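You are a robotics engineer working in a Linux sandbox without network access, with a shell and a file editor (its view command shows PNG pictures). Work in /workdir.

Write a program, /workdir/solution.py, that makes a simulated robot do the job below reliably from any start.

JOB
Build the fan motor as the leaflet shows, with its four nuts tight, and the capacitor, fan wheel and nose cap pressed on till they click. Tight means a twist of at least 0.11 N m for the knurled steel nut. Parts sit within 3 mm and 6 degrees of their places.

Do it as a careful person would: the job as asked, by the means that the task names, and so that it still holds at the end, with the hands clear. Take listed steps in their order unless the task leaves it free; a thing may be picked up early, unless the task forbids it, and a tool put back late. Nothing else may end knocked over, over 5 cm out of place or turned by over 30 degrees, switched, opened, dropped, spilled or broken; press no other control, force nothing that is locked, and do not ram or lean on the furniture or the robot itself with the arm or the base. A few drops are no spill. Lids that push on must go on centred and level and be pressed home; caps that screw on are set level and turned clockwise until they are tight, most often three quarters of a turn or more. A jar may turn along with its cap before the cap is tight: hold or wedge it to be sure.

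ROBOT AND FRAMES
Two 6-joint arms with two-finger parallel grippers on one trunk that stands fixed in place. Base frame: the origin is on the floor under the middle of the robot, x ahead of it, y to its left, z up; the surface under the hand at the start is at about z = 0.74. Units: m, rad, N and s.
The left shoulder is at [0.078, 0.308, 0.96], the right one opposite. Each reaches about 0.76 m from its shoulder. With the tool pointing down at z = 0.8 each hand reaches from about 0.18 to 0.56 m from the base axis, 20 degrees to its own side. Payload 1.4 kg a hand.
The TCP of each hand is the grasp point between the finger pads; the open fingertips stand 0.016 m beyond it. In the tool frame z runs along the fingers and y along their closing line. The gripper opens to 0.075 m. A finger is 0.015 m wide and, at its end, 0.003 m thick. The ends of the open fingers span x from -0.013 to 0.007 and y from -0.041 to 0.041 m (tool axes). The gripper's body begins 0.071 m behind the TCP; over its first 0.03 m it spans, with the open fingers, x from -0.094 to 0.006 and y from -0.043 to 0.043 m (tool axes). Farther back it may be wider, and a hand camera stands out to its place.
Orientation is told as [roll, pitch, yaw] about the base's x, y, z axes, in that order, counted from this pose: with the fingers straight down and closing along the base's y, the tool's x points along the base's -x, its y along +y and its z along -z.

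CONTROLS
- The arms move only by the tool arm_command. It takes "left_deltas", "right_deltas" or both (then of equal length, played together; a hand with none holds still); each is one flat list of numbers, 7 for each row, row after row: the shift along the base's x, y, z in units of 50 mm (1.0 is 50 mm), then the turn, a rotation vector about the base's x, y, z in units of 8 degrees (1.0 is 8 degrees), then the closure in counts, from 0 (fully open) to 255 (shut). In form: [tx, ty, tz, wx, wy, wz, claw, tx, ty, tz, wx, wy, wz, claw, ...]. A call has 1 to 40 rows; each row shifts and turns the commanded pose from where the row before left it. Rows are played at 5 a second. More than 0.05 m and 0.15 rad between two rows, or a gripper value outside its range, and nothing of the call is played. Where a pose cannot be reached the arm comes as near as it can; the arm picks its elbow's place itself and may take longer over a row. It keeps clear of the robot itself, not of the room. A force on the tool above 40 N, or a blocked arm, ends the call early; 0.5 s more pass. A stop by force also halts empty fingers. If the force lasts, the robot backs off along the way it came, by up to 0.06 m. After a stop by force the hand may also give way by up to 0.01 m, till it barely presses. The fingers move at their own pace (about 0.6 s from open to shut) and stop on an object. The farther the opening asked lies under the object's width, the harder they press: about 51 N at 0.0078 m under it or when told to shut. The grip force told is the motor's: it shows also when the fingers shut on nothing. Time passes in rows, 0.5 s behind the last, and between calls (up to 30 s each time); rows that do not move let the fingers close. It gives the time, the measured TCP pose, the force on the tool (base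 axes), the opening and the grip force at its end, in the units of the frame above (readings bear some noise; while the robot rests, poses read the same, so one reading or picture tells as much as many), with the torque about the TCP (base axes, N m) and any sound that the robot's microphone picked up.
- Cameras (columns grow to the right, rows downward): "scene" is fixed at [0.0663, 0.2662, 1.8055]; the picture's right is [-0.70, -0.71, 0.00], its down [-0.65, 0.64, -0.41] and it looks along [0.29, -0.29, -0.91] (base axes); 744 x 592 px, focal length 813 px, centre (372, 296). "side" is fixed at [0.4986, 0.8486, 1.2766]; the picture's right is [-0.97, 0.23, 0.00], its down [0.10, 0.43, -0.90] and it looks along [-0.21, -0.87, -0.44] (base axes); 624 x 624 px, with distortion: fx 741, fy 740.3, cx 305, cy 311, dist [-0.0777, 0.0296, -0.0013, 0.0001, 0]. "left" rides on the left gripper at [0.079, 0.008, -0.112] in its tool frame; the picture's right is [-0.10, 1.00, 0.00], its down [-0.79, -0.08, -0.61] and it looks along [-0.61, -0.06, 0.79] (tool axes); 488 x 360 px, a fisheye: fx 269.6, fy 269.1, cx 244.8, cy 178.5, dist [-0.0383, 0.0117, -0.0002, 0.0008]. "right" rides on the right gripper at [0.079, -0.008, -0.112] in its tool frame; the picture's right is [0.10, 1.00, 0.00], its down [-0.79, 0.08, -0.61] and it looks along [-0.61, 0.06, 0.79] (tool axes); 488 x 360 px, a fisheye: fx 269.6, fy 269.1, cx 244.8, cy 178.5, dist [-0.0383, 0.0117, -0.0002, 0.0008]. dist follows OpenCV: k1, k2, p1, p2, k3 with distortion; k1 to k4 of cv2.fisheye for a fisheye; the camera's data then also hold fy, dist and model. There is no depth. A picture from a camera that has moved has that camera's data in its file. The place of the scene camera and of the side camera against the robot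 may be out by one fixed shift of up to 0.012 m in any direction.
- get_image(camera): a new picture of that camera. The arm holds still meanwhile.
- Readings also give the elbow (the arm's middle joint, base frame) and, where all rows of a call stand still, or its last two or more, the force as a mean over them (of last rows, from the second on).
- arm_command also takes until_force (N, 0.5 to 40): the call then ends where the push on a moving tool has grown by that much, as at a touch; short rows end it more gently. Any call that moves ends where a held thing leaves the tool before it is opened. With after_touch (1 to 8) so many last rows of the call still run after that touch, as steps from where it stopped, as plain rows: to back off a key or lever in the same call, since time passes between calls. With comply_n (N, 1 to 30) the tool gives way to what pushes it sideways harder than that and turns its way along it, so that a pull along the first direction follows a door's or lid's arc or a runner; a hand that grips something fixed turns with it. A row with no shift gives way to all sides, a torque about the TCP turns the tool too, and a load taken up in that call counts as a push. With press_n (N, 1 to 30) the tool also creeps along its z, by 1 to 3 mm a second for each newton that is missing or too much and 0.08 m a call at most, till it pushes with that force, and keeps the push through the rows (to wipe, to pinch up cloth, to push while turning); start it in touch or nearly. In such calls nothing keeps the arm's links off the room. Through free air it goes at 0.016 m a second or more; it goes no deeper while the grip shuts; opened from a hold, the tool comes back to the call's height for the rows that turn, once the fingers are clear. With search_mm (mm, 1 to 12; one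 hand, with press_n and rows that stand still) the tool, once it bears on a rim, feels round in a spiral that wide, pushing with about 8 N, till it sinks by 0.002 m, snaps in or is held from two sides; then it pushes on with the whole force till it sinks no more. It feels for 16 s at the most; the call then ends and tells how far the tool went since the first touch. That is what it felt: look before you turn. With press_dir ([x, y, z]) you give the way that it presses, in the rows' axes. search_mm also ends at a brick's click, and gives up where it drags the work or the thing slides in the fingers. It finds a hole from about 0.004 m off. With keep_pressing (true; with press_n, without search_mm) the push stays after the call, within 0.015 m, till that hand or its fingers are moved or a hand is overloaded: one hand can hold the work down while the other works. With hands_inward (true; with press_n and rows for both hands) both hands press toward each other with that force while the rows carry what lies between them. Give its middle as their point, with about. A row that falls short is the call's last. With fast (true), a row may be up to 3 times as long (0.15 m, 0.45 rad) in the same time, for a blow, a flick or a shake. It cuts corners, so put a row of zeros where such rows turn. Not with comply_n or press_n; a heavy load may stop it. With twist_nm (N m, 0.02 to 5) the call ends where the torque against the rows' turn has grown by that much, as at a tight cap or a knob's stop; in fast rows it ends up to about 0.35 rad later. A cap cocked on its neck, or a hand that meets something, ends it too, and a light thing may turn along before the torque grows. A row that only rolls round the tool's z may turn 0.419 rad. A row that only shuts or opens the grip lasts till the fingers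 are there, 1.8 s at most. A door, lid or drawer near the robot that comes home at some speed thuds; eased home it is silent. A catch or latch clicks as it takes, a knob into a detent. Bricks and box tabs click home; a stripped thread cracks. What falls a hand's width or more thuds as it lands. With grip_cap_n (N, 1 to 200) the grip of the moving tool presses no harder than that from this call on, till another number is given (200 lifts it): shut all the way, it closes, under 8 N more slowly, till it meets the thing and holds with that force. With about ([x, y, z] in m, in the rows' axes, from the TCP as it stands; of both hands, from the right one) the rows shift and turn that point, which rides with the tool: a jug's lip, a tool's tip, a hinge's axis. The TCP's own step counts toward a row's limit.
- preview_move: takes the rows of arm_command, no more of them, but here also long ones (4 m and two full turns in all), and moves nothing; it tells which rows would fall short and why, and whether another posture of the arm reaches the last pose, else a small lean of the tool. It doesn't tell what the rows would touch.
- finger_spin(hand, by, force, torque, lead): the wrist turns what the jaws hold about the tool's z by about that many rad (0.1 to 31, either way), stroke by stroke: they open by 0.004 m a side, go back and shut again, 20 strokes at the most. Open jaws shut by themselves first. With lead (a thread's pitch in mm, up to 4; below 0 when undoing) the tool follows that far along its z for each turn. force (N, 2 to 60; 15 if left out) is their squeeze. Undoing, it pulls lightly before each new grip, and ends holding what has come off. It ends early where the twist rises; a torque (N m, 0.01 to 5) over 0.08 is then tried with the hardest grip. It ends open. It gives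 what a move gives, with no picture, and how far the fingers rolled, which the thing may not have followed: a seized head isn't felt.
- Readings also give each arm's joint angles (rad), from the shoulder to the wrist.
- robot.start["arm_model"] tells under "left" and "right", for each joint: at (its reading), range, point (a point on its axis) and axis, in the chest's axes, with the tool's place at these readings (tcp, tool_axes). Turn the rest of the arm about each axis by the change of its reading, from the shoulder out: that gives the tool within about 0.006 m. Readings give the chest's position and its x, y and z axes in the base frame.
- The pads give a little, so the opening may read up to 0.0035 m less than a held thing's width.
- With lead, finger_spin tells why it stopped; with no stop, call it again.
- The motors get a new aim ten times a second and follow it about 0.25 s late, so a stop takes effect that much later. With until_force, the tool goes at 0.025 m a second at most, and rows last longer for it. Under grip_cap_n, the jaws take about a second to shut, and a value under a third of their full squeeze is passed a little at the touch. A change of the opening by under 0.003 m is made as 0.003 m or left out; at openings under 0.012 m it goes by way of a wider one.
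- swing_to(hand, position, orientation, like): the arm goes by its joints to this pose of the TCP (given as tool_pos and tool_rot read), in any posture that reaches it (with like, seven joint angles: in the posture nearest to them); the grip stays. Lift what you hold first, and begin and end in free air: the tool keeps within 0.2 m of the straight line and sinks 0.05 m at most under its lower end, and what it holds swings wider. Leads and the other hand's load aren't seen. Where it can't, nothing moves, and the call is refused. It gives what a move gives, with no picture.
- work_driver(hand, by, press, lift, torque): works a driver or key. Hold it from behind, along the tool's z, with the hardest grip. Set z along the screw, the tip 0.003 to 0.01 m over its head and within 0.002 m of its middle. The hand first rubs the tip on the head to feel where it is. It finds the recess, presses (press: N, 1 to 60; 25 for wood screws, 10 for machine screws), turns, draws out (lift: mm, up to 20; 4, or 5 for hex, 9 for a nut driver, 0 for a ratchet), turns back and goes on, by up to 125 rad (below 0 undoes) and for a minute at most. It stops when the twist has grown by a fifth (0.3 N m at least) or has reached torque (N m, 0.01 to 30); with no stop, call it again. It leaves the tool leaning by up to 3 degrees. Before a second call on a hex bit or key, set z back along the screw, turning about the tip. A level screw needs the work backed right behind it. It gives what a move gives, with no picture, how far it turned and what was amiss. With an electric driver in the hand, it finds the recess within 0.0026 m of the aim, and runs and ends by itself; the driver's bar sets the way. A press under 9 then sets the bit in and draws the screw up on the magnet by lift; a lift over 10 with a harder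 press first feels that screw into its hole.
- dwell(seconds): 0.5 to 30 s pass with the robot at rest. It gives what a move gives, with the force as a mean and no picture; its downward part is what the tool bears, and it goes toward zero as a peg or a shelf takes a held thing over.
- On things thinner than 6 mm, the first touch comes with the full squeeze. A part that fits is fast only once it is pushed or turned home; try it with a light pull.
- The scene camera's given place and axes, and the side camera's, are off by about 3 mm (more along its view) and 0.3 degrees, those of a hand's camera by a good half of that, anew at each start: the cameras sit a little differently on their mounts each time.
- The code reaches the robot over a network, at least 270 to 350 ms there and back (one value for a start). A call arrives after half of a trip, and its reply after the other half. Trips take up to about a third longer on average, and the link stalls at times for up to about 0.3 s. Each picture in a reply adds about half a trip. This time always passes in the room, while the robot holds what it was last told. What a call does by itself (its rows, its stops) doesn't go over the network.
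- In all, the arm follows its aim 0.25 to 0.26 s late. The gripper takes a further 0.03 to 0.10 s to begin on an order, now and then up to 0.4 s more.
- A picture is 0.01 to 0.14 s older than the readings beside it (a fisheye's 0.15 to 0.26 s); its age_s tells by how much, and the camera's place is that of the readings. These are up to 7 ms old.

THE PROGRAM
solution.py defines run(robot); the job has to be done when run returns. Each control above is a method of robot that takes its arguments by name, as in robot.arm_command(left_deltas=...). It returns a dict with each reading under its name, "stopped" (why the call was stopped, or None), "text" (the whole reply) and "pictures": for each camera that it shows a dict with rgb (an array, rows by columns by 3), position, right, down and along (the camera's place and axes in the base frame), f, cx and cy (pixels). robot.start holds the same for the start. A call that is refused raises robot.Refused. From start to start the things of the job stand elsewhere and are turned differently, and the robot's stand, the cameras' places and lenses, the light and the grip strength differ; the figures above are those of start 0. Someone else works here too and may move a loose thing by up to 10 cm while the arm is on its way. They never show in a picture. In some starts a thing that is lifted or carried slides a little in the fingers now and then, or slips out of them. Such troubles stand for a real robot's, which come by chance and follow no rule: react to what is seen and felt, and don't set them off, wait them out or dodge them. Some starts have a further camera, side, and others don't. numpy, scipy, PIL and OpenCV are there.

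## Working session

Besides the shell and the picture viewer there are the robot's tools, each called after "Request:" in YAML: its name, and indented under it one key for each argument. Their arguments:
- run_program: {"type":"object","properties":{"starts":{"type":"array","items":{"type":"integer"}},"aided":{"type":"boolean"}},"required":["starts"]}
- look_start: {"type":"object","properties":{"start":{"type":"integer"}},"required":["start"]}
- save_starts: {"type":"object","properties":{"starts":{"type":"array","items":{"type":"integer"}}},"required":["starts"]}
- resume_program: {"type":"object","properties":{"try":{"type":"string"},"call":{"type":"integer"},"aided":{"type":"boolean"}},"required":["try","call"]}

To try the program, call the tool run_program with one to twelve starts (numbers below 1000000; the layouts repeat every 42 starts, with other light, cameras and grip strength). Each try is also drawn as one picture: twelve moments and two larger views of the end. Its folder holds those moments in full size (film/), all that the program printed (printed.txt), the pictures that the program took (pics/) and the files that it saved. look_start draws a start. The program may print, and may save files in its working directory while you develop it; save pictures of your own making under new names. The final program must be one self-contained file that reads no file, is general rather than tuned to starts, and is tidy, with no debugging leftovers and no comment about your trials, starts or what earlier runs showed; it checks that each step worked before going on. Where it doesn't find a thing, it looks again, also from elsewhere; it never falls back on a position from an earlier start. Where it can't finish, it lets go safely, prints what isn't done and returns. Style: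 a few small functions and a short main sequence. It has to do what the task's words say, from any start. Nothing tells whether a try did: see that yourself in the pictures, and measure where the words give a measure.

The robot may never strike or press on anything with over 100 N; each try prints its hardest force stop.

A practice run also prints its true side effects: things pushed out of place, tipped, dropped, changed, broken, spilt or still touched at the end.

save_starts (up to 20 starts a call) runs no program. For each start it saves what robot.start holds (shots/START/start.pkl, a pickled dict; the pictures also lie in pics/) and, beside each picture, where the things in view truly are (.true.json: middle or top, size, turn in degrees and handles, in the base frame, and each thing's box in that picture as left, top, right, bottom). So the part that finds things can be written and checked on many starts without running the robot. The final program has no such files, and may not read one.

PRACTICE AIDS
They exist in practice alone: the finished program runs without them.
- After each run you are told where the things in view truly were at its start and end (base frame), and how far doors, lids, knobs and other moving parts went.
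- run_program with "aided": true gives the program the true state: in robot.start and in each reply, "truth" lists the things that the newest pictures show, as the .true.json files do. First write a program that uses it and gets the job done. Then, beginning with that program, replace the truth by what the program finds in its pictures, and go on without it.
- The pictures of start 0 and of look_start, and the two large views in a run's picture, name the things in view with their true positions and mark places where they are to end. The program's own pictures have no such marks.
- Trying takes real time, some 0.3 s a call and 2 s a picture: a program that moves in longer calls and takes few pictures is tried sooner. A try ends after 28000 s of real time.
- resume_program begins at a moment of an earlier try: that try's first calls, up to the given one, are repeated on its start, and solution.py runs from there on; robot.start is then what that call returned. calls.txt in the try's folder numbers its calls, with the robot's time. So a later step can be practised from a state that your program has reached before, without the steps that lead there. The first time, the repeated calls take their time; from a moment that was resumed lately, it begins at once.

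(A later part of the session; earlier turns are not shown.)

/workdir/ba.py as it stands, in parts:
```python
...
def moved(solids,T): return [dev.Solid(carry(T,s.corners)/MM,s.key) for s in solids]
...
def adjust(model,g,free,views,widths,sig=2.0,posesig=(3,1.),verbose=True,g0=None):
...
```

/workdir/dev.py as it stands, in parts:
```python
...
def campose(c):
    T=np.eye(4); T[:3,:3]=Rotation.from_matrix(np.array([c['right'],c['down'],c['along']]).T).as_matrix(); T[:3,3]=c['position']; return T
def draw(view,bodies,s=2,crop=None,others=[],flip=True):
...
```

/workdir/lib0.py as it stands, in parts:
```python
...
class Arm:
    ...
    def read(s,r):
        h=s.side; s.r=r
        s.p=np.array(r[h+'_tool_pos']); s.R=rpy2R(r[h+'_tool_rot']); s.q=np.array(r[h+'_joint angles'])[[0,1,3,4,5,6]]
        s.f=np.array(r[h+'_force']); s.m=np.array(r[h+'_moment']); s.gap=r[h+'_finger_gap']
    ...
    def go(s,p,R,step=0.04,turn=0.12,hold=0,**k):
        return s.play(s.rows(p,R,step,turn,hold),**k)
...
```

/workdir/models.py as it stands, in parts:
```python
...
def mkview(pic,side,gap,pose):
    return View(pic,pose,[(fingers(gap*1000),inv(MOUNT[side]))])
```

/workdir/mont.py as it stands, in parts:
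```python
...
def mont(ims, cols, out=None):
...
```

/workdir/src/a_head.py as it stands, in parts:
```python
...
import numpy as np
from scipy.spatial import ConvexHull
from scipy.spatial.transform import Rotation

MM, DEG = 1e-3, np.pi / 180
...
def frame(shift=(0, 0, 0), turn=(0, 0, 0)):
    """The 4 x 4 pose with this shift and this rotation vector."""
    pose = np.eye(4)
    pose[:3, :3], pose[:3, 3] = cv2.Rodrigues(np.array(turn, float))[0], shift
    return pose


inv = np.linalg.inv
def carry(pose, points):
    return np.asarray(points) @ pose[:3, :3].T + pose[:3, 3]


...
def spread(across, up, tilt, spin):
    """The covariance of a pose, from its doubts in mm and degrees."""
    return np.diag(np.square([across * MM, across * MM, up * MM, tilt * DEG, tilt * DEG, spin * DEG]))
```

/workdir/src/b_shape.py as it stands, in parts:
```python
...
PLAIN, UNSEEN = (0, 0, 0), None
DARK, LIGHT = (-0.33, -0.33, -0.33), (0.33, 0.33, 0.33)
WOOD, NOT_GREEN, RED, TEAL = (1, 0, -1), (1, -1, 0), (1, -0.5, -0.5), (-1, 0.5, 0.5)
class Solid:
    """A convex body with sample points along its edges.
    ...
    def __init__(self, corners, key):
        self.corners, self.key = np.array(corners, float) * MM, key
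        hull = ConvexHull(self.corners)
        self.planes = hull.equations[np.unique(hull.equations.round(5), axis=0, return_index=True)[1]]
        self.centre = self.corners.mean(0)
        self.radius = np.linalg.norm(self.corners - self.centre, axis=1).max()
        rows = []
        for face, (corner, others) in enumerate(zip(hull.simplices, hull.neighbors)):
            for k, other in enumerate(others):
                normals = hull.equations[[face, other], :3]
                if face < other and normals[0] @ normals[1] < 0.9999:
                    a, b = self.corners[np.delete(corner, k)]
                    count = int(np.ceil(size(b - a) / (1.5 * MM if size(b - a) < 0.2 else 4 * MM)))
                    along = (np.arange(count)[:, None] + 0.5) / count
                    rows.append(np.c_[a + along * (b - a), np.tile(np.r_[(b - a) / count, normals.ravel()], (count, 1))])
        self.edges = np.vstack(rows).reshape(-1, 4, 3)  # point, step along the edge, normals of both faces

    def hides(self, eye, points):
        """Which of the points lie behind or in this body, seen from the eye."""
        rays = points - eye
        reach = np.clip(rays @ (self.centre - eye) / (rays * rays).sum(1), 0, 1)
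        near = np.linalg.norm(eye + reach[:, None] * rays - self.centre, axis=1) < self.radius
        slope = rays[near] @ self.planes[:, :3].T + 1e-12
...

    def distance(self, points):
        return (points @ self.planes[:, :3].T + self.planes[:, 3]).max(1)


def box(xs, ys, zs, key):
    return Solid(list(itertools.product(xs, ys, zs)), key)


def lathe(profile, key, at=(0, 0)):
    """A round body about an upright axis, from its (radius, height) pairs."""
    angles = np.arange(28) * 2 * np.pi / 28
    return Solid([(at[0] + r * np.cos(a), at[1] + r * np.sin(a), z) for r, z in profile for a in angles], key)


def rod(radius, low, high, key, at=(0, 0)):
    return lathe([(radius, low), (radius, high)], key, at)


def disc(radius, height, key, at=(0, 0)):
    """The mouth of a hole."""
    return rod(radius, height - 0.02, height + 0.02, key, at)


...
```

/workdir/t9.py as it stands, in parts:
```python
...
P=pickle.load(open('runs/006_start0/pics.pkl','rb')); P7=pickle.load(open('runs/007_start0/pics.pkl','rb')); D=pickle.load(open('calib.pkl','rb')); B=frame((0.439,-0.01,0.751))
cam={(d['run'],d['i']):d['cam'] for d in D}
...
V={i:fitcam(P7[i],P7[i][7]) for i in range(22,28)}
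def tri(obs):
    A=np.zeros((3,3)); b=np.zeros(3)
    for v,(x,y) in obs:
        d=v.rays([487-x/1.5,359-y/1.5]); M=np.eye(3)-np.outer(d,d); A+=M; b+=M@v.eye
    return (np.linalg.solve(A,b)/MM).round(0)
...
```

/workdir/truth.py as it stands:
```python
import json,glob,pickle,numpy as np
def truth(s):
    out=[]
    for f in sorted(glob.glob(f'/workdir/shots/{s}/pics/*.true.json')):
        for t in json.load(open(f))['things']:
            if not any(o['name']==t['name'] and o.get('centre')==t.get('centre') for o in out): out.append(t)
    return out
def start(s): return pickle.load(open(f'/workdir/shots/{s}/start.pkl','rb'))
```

View /workdir/v/a.png

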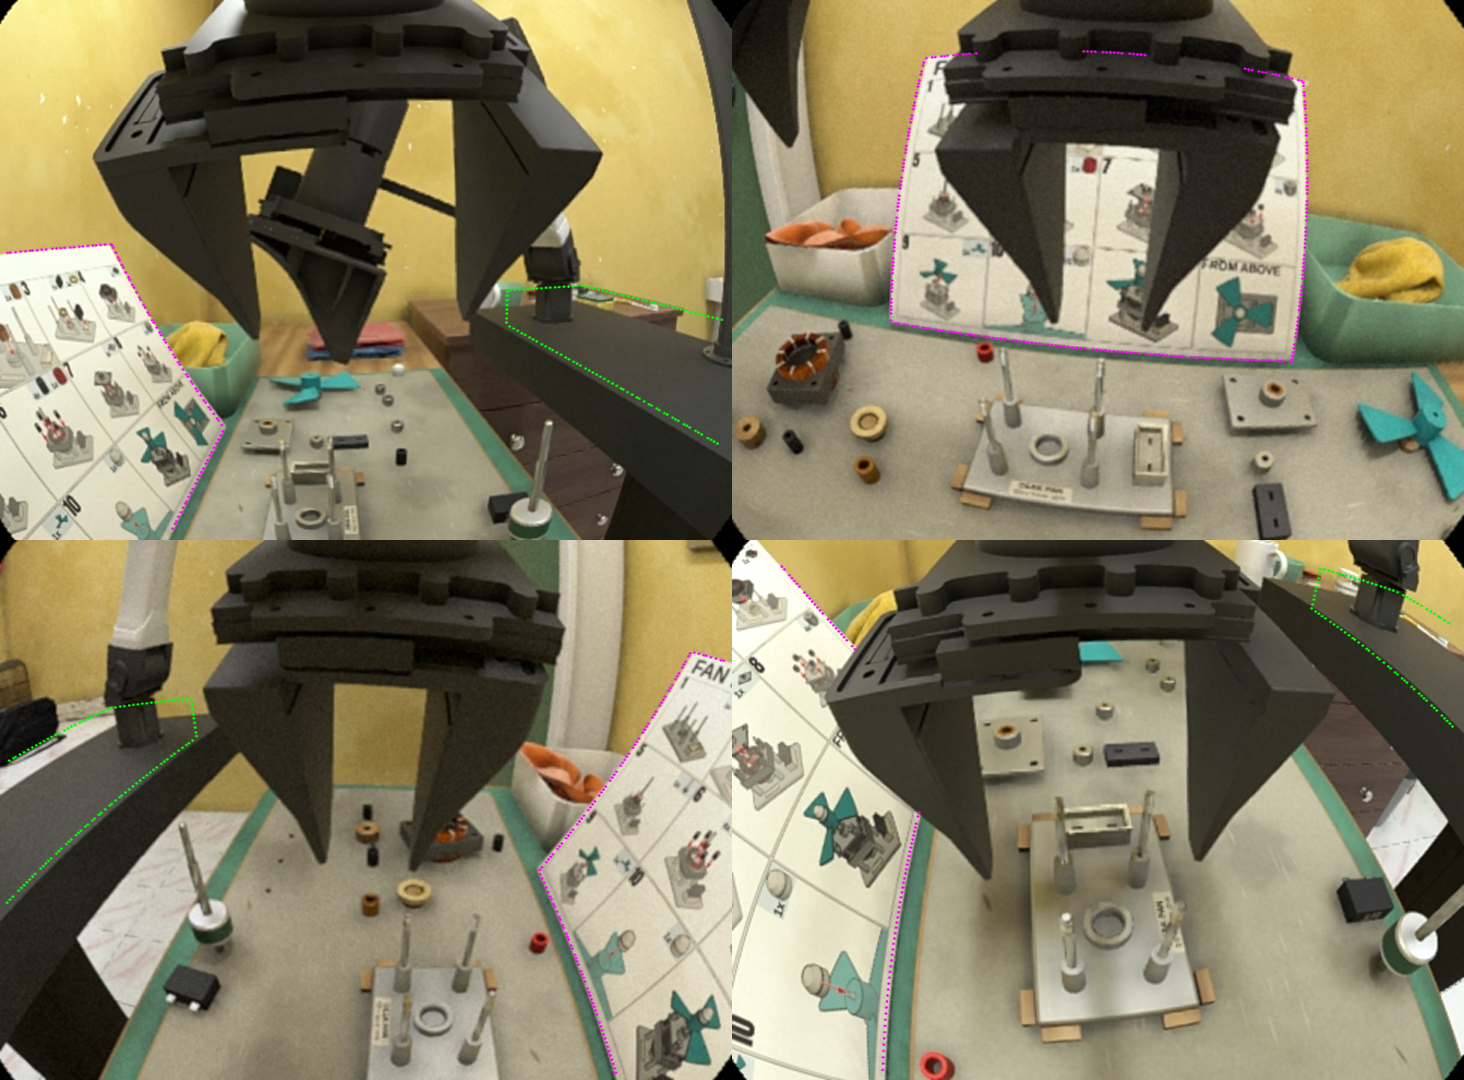

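```bash
cd /workdir && cat > t10.py <<'EOF'
exec(open('t9.py').read().split('G=dict')[0])
VV=list(V.values())+[mkview(P[i][1],P[i][6],.0752,cam[6,i]) for i in (2,3,4,37,38,48,49,32,33,34)]
print(tri([(V[27],(212-0,715-540)),(V[27],(212,715-540))]) if 0 else '')
G=dict(x0=-80,x1=150,y=450,z0=790,z1=860)
def model(g): return BENCH+BASE+moved([box((g['x0'],g['x1']),(-g['y'],g['y']),(g['z0'],g['z1']),DARK)],inv(B))
g=adjust(model,G,list(G),VV,[14,14,14,12,12,12,8,8,8,6,6,4,4,3,3,2,2,1.5,1],sig=50,posesig=(.1,.02),verbose=False)
ims=[draw(v,[(model(g)[-1:],np.eye(4))],1) for v in (V[22],V[27],VV[6+4])]
from truth import truth,start
LEAF=moved([box((0,1),(-222.7,202.9),(0,302),LIGHT)],frame((.1357,0,-.011),(0,28.6*DEG,0)))
for s in (1,2,3,4,5,6,7,8,9):
    st=start(s); felt=[t for t in truth(s) if 'felt' in t['name']][0]['centre']; Bs=frame((felt[0]+.01,felt[1]-.14,.751))
    p=st['pictures']['left']; T=inv(Bs)@campose(p); v=mkview(p,'left',.0752,T)
    f=Fit([v],BENCH+BASE,np.eye(4),spread(10,10,3,3),centre=T[:3,3]+.14*T[:3,2],tries=1000); v.pose=inv(f.pose)@T; print(s,round(f.quality,2),np.r_[f.step[:3]/MM,f.step[3:]/DEG].round(1))
    ims.append(draw(v,[(BENCH+BASE,np.eye(4)),(LEAF,np.eye(4))],1))
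mont(ims,3,'v/a.png')
EOF
time python3 t10.py
```

```text
0.49 0.53 0.52 0.55 0.51 0.56 
leaflet foot L [131. 200. -11.] R [ 134. -221.  -11.]
binL foot [161. 396. -11.] [160. 224. -11.] binR [ 163. -256.  -11.]

x0=-82.08(1.98) x1=163.03(0.22) y=433.04(1.69) z0=794.33(0.31) z1=857.39(0.27)
1 0.59 [-0.6 -2.1  0.8 -1.1  0.9 -3.4]
2 0.62 [-5.3 -1.   3.1 -3.   3.1 -0.6]
3 0.56 [-4.3 -6.3  2.5 -1.4 -0.4 -0.4]
4 0.56 [ 1.3 -0.8  1.9  1.1 -0.  -2.9]
5 0.56 [ 0.8 -2.6  0.5 -1.3  1.7 -0.6]
6 0.62 [-0.9 -1.5  2.  -0.6  1.3  0.5]
7 0.5 [ 0.   5.2  2.3 -0.2  2.8 -0.2]
8 0.61 [-1.4  4.7  1.8 -0.1 -4.1  0.7]
9 0.53 [-0.2  7.2  4.2  1.9 -2.4  4. ]
real	0m20.455s
user	0m21.497s
sys	0m1.200s
```

View /workdir/v/a.png

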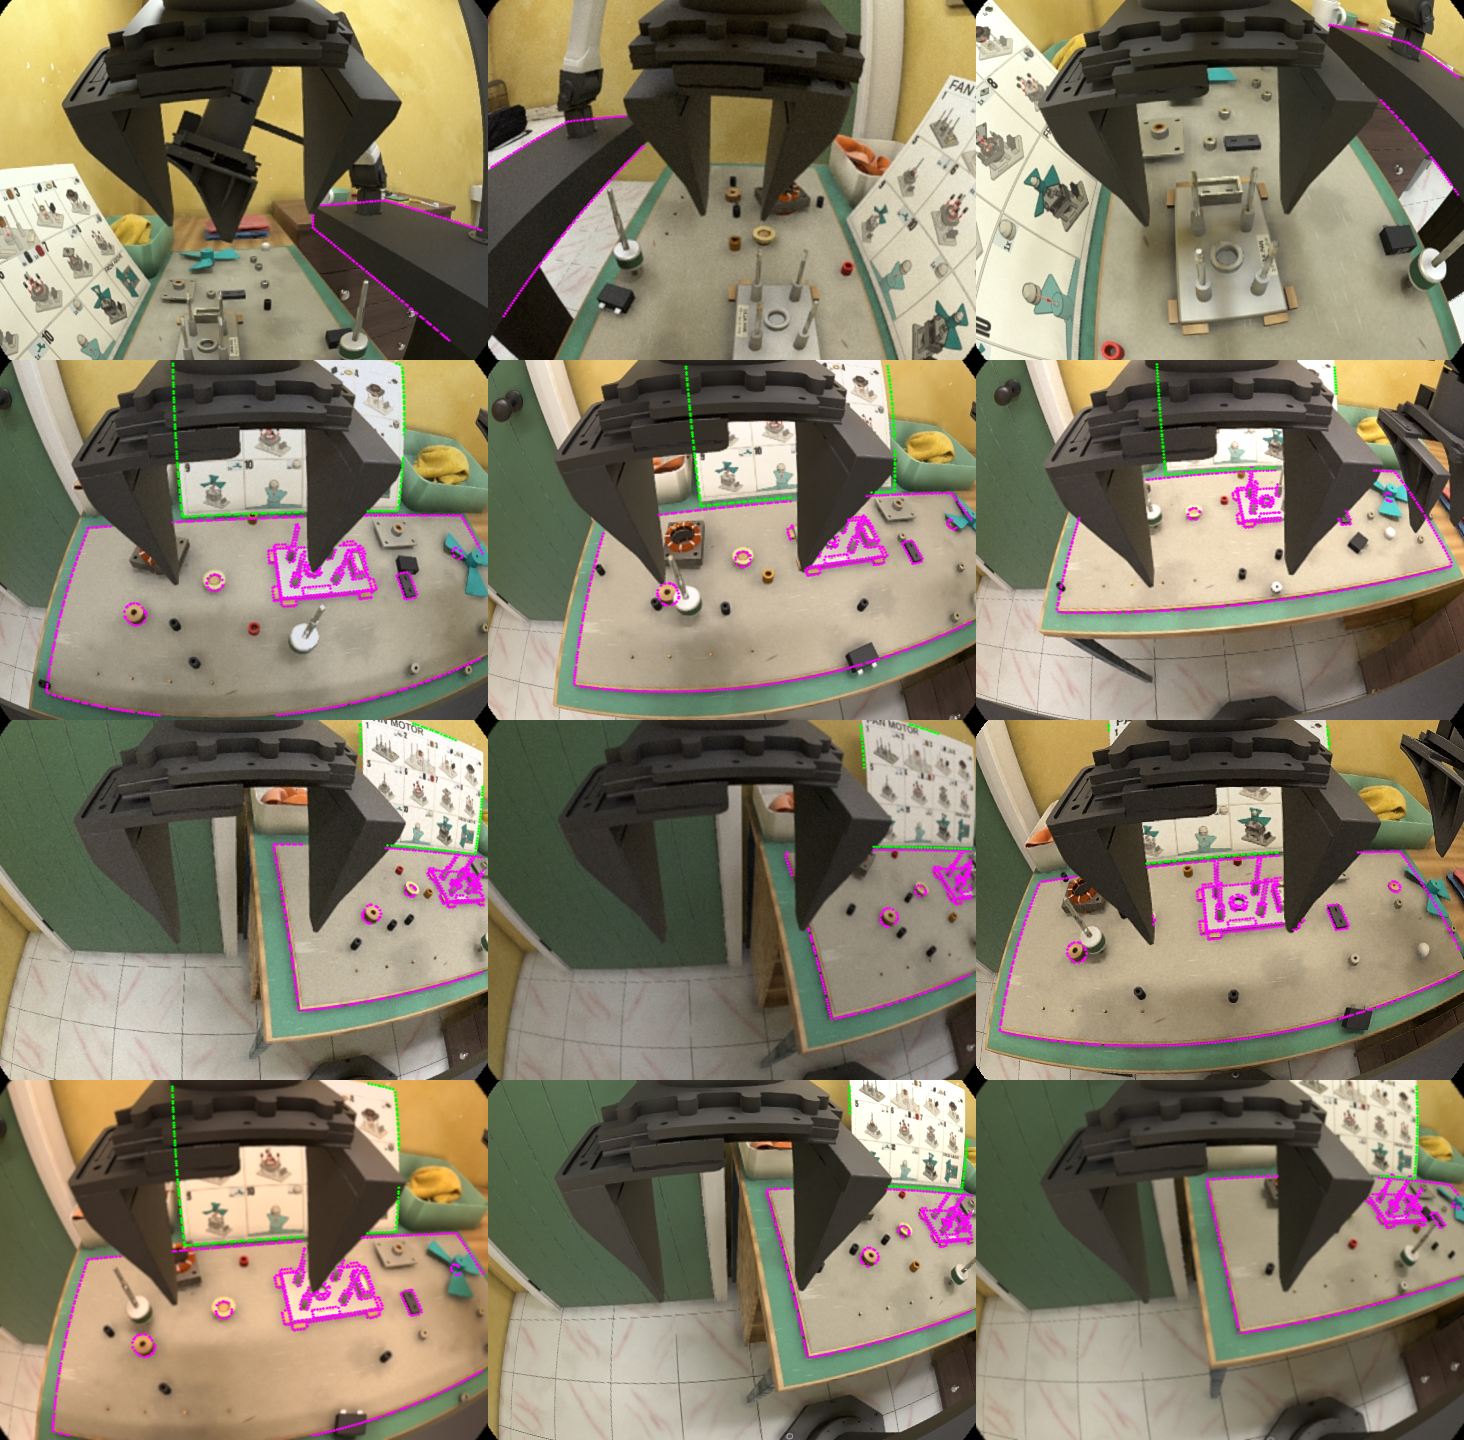

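```bash
cd /workdir
cat > src/d_parts.py <<'EOF'
# ---------------------------------------------------------------- the bench, the hand and the parts

def slab(xs, zs, ys, key):
    """A body with a four-cornered side view."""
    return Solid([(x, y, z) for x, z in zip(xs, zs) for y in ys], key)


def finger(side):
    stations = [(16, 1.9, -5.5), (5, 4, -15), (-10, 6.5, -24.5), (-25, 12.4, -33.6), (-40, 18.7, -60), (-51, 23.1, -94),
                (-71, 24, -94)]
    return [Solid([(x, y, z) for z, thick, front in pair for x in (7, front) for y in (0, side * thick)],
                  DARK if pair[1][0] > -45 else UNSEEN) for pair in zip(stations, stations[1:])]


def blade(angle):
    corners = [(r, side * half, z) for r, half in ((11, 8.4), (74.3, 30.9)) for side in (-1, 1) for z in (-0.6, 0.6)]
    return Solid(carry(frame((0, 0, 8), Z * angle) @ frame(turn=X * 12.5 * DEG), corners), TEAL)


STUDS = [(21, -30), (21, 30), (-21, 30), (-21, -30)]
MAT = (-194.5, 114.2), (-408, 389)
TABLE = -0.011
BENCH = [
    box(*MAT, (-11, -1), NOT_GREEN), box((-230, 400), (-900, 430), (-40, -11), UNSEEN),
    slab((135.7, 136.7, 280.3, 281.3), (-11, -11, 254, 254), (-222.7, 202.9), LIGHT),
    box((150, 350), (215, 420), (-11, 110), UNSEEN), box((150, 350), (-520, -235), (-11, 110), UNSEEN),
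    box((-61.5, -18.5), (-165.5, -144.5), (0, 7.2), DARK),
    rod(13.9, 0, 14.2, WOOD, (-60, 250)), rod(11, 0, 8, WOOD, (-10, 140)), rod(12, 0, 5, WOOD, (10, -315)),
    *[box((s * 42, s * 50.3), ys, (0, 6.6), WOOD) for s in (-1, 1) for ys in ((-84, -65.5), (31.5, 50))],
    *[box((s * 21.7, s * 40.3), ys, (0, 6.6), WOOD) for s in (-1, 1) for ys in ((-94.1, -85.8), (51.8, 60.1))],
]
BASE = [
    box((-41, 41), (-85, 51), (0, 9), PLAIN), box((-40.5, -27.5), (-20, 20), (9, 9.1), LIGHT),
    rod(13, 9, 17, PLAIN), disc(9, 17, PLAIN),
    box((-21.4, 21.4), (-78.4, -57.6), (9, 25), PLAIN), box((-18.8, 18.8), (-75.8, -60.2), (24.98, 25.02), DARK),
    *[lathe([(5.9, 9), (5.2, 35.8)], PLAIN, at) for at in STUDS], *[rod(2.12, 35.8, 82, PLAIN, at) for at in STUDS],
]
BEAM = [box((-82, 163), (-433, 433), (794, 857), UNSEEN)]  # in the robot's frame
FINGERS = {side: finger(side) for side in (-1, 1)}
PALM = [box((-94, 8), (-48, 48), (-104, -66), UNSEEN), rod(34, -200, -104, UNSEEN, (-44, 0))]
CAMERA = [box((70, 102), (-24, 24), (-139, -105), UNSEEN), box((-10, 70), (-12, 12), (-134, -118), UNSEEN)]
MOUNTS = {"left": frame((0.0790, 0.0078, -0.1119), (-0.4963, -0.5475, 1.6016)),
          "right": frame((0.0790, -0.0077, -0.1134), (-0.5333, -0.4839, 1.4154))}
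ROUND = 24


def hand(opening):
    """The gripper's bodies in the tool frame."""
    return [(FINGERS[side], frame(Y * side * opening / 2)) for side in (-1, 1)] + [(PALM, np.eye(4))]


class Kind:
    """A sort of part, modelled upright with its origin under its middle.

    grips: width, height and closing axis (None if round) of each place to hold it by.
    seats: where such parts belong in the motor. depth: their way down from the first touch.
    drop: how far above its seat one may be let go. turns: how many turns about its axis look alike.
    """

    def __init__(self, name, solids, grips, seats, depth, drop=0, turns=ROUND):
        self.name, self.solids, self.turns = name, solids, turns
        self.grips = [(width * MM, height * MM, axis) for width, height, axis in grips]
        self.seats = [frame(np.array(seat) * MM) for seat in seats]
        self.depth, self.drop = depth * MM, drop * MM
        self.corners = np.vstack([solid.corners for solid in solids])
        self.middle = Z * self.corners[:, 2].max() / 2


BUSH = Kind("bronze bush", [lathe([(7.7, 0), (7.7, 15), (7.1, 16)], WOOD), disc(4.5, 16, DARK)],
            [(15.5, 14, None)], [(0, 0, 9)], 8, drop=1)
FELT = Kind("felt ring", [rod(15.4, 0, 5.5, PLAIN), disc(8.8, 5.5, DARK)], [(30.5, 4, None)], [(0, 0, 17)], 8, drop=2)
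CAPACITOR = Kind("capacitor", [box((-18, 18), (-7.1, 7.1), (7, 33), DARK)]
                 + [box((x - 3, x + 3), (-0.4, 0.4), (0, 7), UNSEEN) for x in (-10, 10)],
                 [(36, 25, X), (14.2, 27, Y)], [(0, -68, 10)], 15, turns=2)
CORE = Kind("core", [box((-28.9, 28.9), (-37.9, 37.9), (9, 27), PLAIN), rod(27, 27, 36, WOOD), rod(27, 0, 9, WOOD),
                     disc(18.9, 36, PLAIN)] + [disc(2.9, 27, DARK, at) for at in STUDS],
            [(58, 20, X), (54, 34, None)], [(0, 0, 27)], 46, turns=2)
ROTOR = Kind("rotor", [rod(3.9, 0, 92, PLAIN), rod(2.9, 92, 123.5, PLAIN), rod(6.9, 14, 22, PLAIN),
                       lathe([(14.5, 22), (16.5, 24.5), (16.5, 43), (14.5, 45.5)], PLAIN)],
             [(7.8, 84, None)], [(0, 0, 11)], 52)
SLEEVE = Kind("sleeve", [rod(5.9, 0, 17.7, DARK), disc(2.6, 17.7, DARK)],
              [(11.8, 14, None)], [(*at, 54) for at in STUDS], 28, drop=3)
COLLAR = Kind("red collar", [rod(7.1, 0, 13, RED), disc(4.3, 13, DARK)], [(14.2, 9, None)], [(0, 0, 56.5)], 78, drop=3)
PLATE = Kind("bearing plate", [box((-29, 29), (-38, 38), (0, 3.3), PLAIN), rod(10.7, 3.3, 15.6, PLAIN),
                               disc(7.2, 15.6, WOOD), disc(4.4, 15.65, DARK)] + [disc(2.85, 3.3, DARK, at) for at in STUDS],
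             [(21.4, 11.5, None)], [(0, 0, 72)], 63, turns=2)
NUT = Kind("nut", [rod(7.6, 2.4, 13.7, PLAIN), rod(5.5, 0, 2.4, PLAIN), disc(2.4, 13.7, DARK), disc(2.4, 0, DARK)],
           [(15, 8, None)], [(*at, 75.3) for at in STUDS], 7)
FAN = Kind("fan wheel", [rod(15.6, 0, 26, TEAL), disc(2.9, 26, DARK)] + [blade((k * 120 - 90) * DEG) for k in range(3)],
           [(31, 20, None)], [(0, 0, 103)], 32, turns=3)
NOSE = Kind("nose cap", [lathe([(11.5, 0), (11.5, 12), (9.8, 16.5), (6, 20), (1, 21.5)], PLAIN)],
            [(23, 8, None)], [(0, 0, 129)], 6)
STEPS = [BUSH, CAPACITOR, FELT, CORE, ROTOR, COLLAR, SLEEVE, PLATE, NUT, FAN, NOSE]


class Part:
    """One part and where it is. seat is its place in the motor once it is there."""

    def __init__(self, kind, pose):
        self.kind, self.pose, self.seat = kind, pose, None

    @property
    def body(self):
        return self.kind.solids, self.pose

    @property
    def middle(self):
        return carry(self.pose, self.kind.middle)


class Obstacles:
    """Bodies gathered so that their distance from others is quickly found."""

    def __init__(self, bodies):
        placed = [(solid, pose) for solids, pose in bodies for solid in solids if solid.bulky]
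        self.planes = [solid.planes @ inv(pose) for solid, pose in placed]
        self.centres = np.array([carry(pose, solid.centre) for solid, pose in placed])
        self.radii = np.array([solid.radius for solid, _ in placed])
        self.points = np.vstack([carry(pose, solid.points) for solid, pose in placed])

    def distance(self, points, limit):
        near = cdist(self.centres, points) < self.radii[:, None] + limit
        return min([limit] + [(points[near[k]] @ self.planes[k][:, :3].T + self.planes[k][:, 3]).max(1).min()
                              for k in np.flatnonzero(near.any(1))])

    def clearance(self, other, pose, limit=0.02):
        """The gap to the other obstacles, were they at this pose; at most the limit."""
        limit = self.distance(carry(pose, other.points), limit)
        return other.distance(carry(inv(pose), self.points), limit) if limit > 0 else limit
EOF
python3 - <<'EOF'
import re
p='/workdir/src/b_shape.py'; s=open(p).read()
s=s.replace('''normals of both faces

''','''normals of both faces
        self.bulky = hull.volume / hull.area > 0.1 * MM
        cell = (4 if self.radius < 0.06 else 10) * MM
        spaced = np.unique((self.edges[:, 0] / cell).round(), axis=0, return_index=True)[1]
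        self.points = np.vstack([self.edges[spaced, 0], self.corners[:8]])

''',1)
s=s.replace('''
    def distance(self, points):
        return (points @ self.planes[:, :3].T + self.planes[:, 3]).max(1)
''','')
open(p,'w').write(s)
p='/workdir/src/a_head.py'; s=open(p).read()
s=s.replace('from scipy.spatial import ConvexHull\n','from scipy.spatial import ConvexHull\nfrom scipy.spatial.distance import cdist\n'); open(p,'w').write(s)
EOF
python3 -c "
from truth import *
import collections
for s in range(42):
    T=truth(s); f=[t for t in T if 'felt' in t['name']][0]['centre']; B=np.array([f[0]+.01,f[1]-.14,.751])
    odd=[(t['name'].split()[-1],((np.array(t['centre'])-B)*1000).round().astype(int).tolist(),int(t['yaw']),t['tilt']) for t in T if t['tilt'] not in(0,) and not('capac' in t['name'] and t['tilt']==90)]
    print(s,B[:2].round(3),len(T),odd)
"
```

```text
0 [ 0.439 -0.01 ] 16 [('wheel', [16, -322, 19], 81, 5)]
1 [ 0.389 -0.11 ] 16 [('wheel', [-15, -349, 15], -80, 4)]
2 [ 0.489 -0.06 ] 16 [('wheel', [12, -374, 15], 91, 4)]
3 [ 0.539 -0.01 ] 16 []
4 [ 0.489 -0.06 ] 16 [('wheel', [-36, -294, 14], 91, 2)]
5 [ 0.489 -0.16 ] 16 []
6 [ 0.439 -0.01 ] 16 [('capacitor', [-202, -130, 5], 180, 113), ('wheel', [-11, -423, 11], -87, 9)]
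7 [ 0.389 -0.11 ] 16 [('nut', [-222, -198, -4], -156, 180)]
8 [ 0.489 -0.11 ] 16 [('wheel', [8, -328, 19], 26, 4)]
9 [ 0.539 -0.06 ] 16 []
10 [ 0.539 -0.06 ] 16 []
11 [ 0.489 -0.16 ] 16 [('wheel', [7, -339, 17], 91, 5)]
12 [ 0.539 -0.06 ] 16 []
13 [ 0.539 -0.06 ] 16 []
14 [ 0.539 -0.01 ] 16 []
15 [ 0.489 -0.11 ] 16 [('nut', [-210, -390, -4], -86, 90)]
16 [ 0.389 -0.06 ] 16 [('capacitor', [-206, 128, 3], 180, 116)]
17 [ 0.539 -0.06 ] 16 []
18 [ 0.389 -0.06 ] 16 [('rotor', [27, 203, 17], -118, 90), ('nut', [-133, -424, -4], 177, 90), ('capacitor', [-201, -5, 5], -180, 127)]
19 [ 0.539 -0.01 ] 16 [('nut', [-205, -257, -4], -90, 90), ('wheel', [-12, -409, 13], 71, 8)]
20 [ 0.439 -0.01 ] 16 []
21 [ 0.539 -0.06 ] 16 []
22 [ 0.489 -0.11 ] 16 [('wheel', [23, -331, 16], 104, 4)]
23 [ 0.489 -0.16 ] 16 [('wheel', [27, -344, 17], 4, 7)]
24 [ 0.489 -0.11 ] 16 [('wheel', [30, -337, 15], 176, 3)]
25 [ 0.539 -0.06 ] 16 [('nut', [-71, -424, -4], 2, 90)]
26 [ 0.539 -0.06 ] 16 [('wheel', [-6, -384, 14], 109, 4)]
27 [ 0.539 -0.01 ] 16 []
28 [ 0.539 -0.11 ] 16 [('capacitor', [-211, -72, 0], -180, 64), ('wheel', [42, -315, 17], -180, 5)]
29 [ 0.539 -0.01 ] 16 [('wheel', [12, -368, 15], -7, 3)]
30 [ 0.389 -0.06 ] 16 [('nut', [-223, -33, -4], 26, 180), ('nut', [-221, -205, -4], -85, 180), ('nut', [-68, -441, -4], -122, 90)]
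31 [ 0.539 -0.11 ] 16 [('nut', [-204, 36, -4], -91, 90), ('nut', [-213, -303, -4], -88, 90), ('wheel', [1, -360, 15], 82, 5)]
32 [ 0.439 -0.11 ] 16 [('nut', [-204, -390, -4], 86, 90), ('nut', [-93, -422, -4], -3, 90)]
33 [ 0.389 -0.06 ] 16 []
34 [ 0.439 -0.16 ] 16 []
35 [ 0.489 -0.06 ] 16 [('nut', [-215, -350, -4], 100, 90)]
36 [ 0.539 -0.11 ] 16 [('nut', [-221, 68, -4], 161, 180), ('nut', [-193, -437, -4], 27, 180), ('capacitor', [-204, -56, 4], -179, 119)]
37 [ 0.439 -0.11 ] 16 [('wheel', [-16, -294, 15], 85, 4)]
38 [ 0.439 -0.16 ] 16 [('wheel', [10, -338, 18], -89, 5)]
39 [ 0.439 -0.06 ] 16 []
40 [ 0.439 -0.11 ] 16 [('capacitor', [-204, 2, 4], -180, 113), ('wheel', [27, -391, 14], 6, 4)]
41 [ 0.389 -0.01 ] 16 []
```

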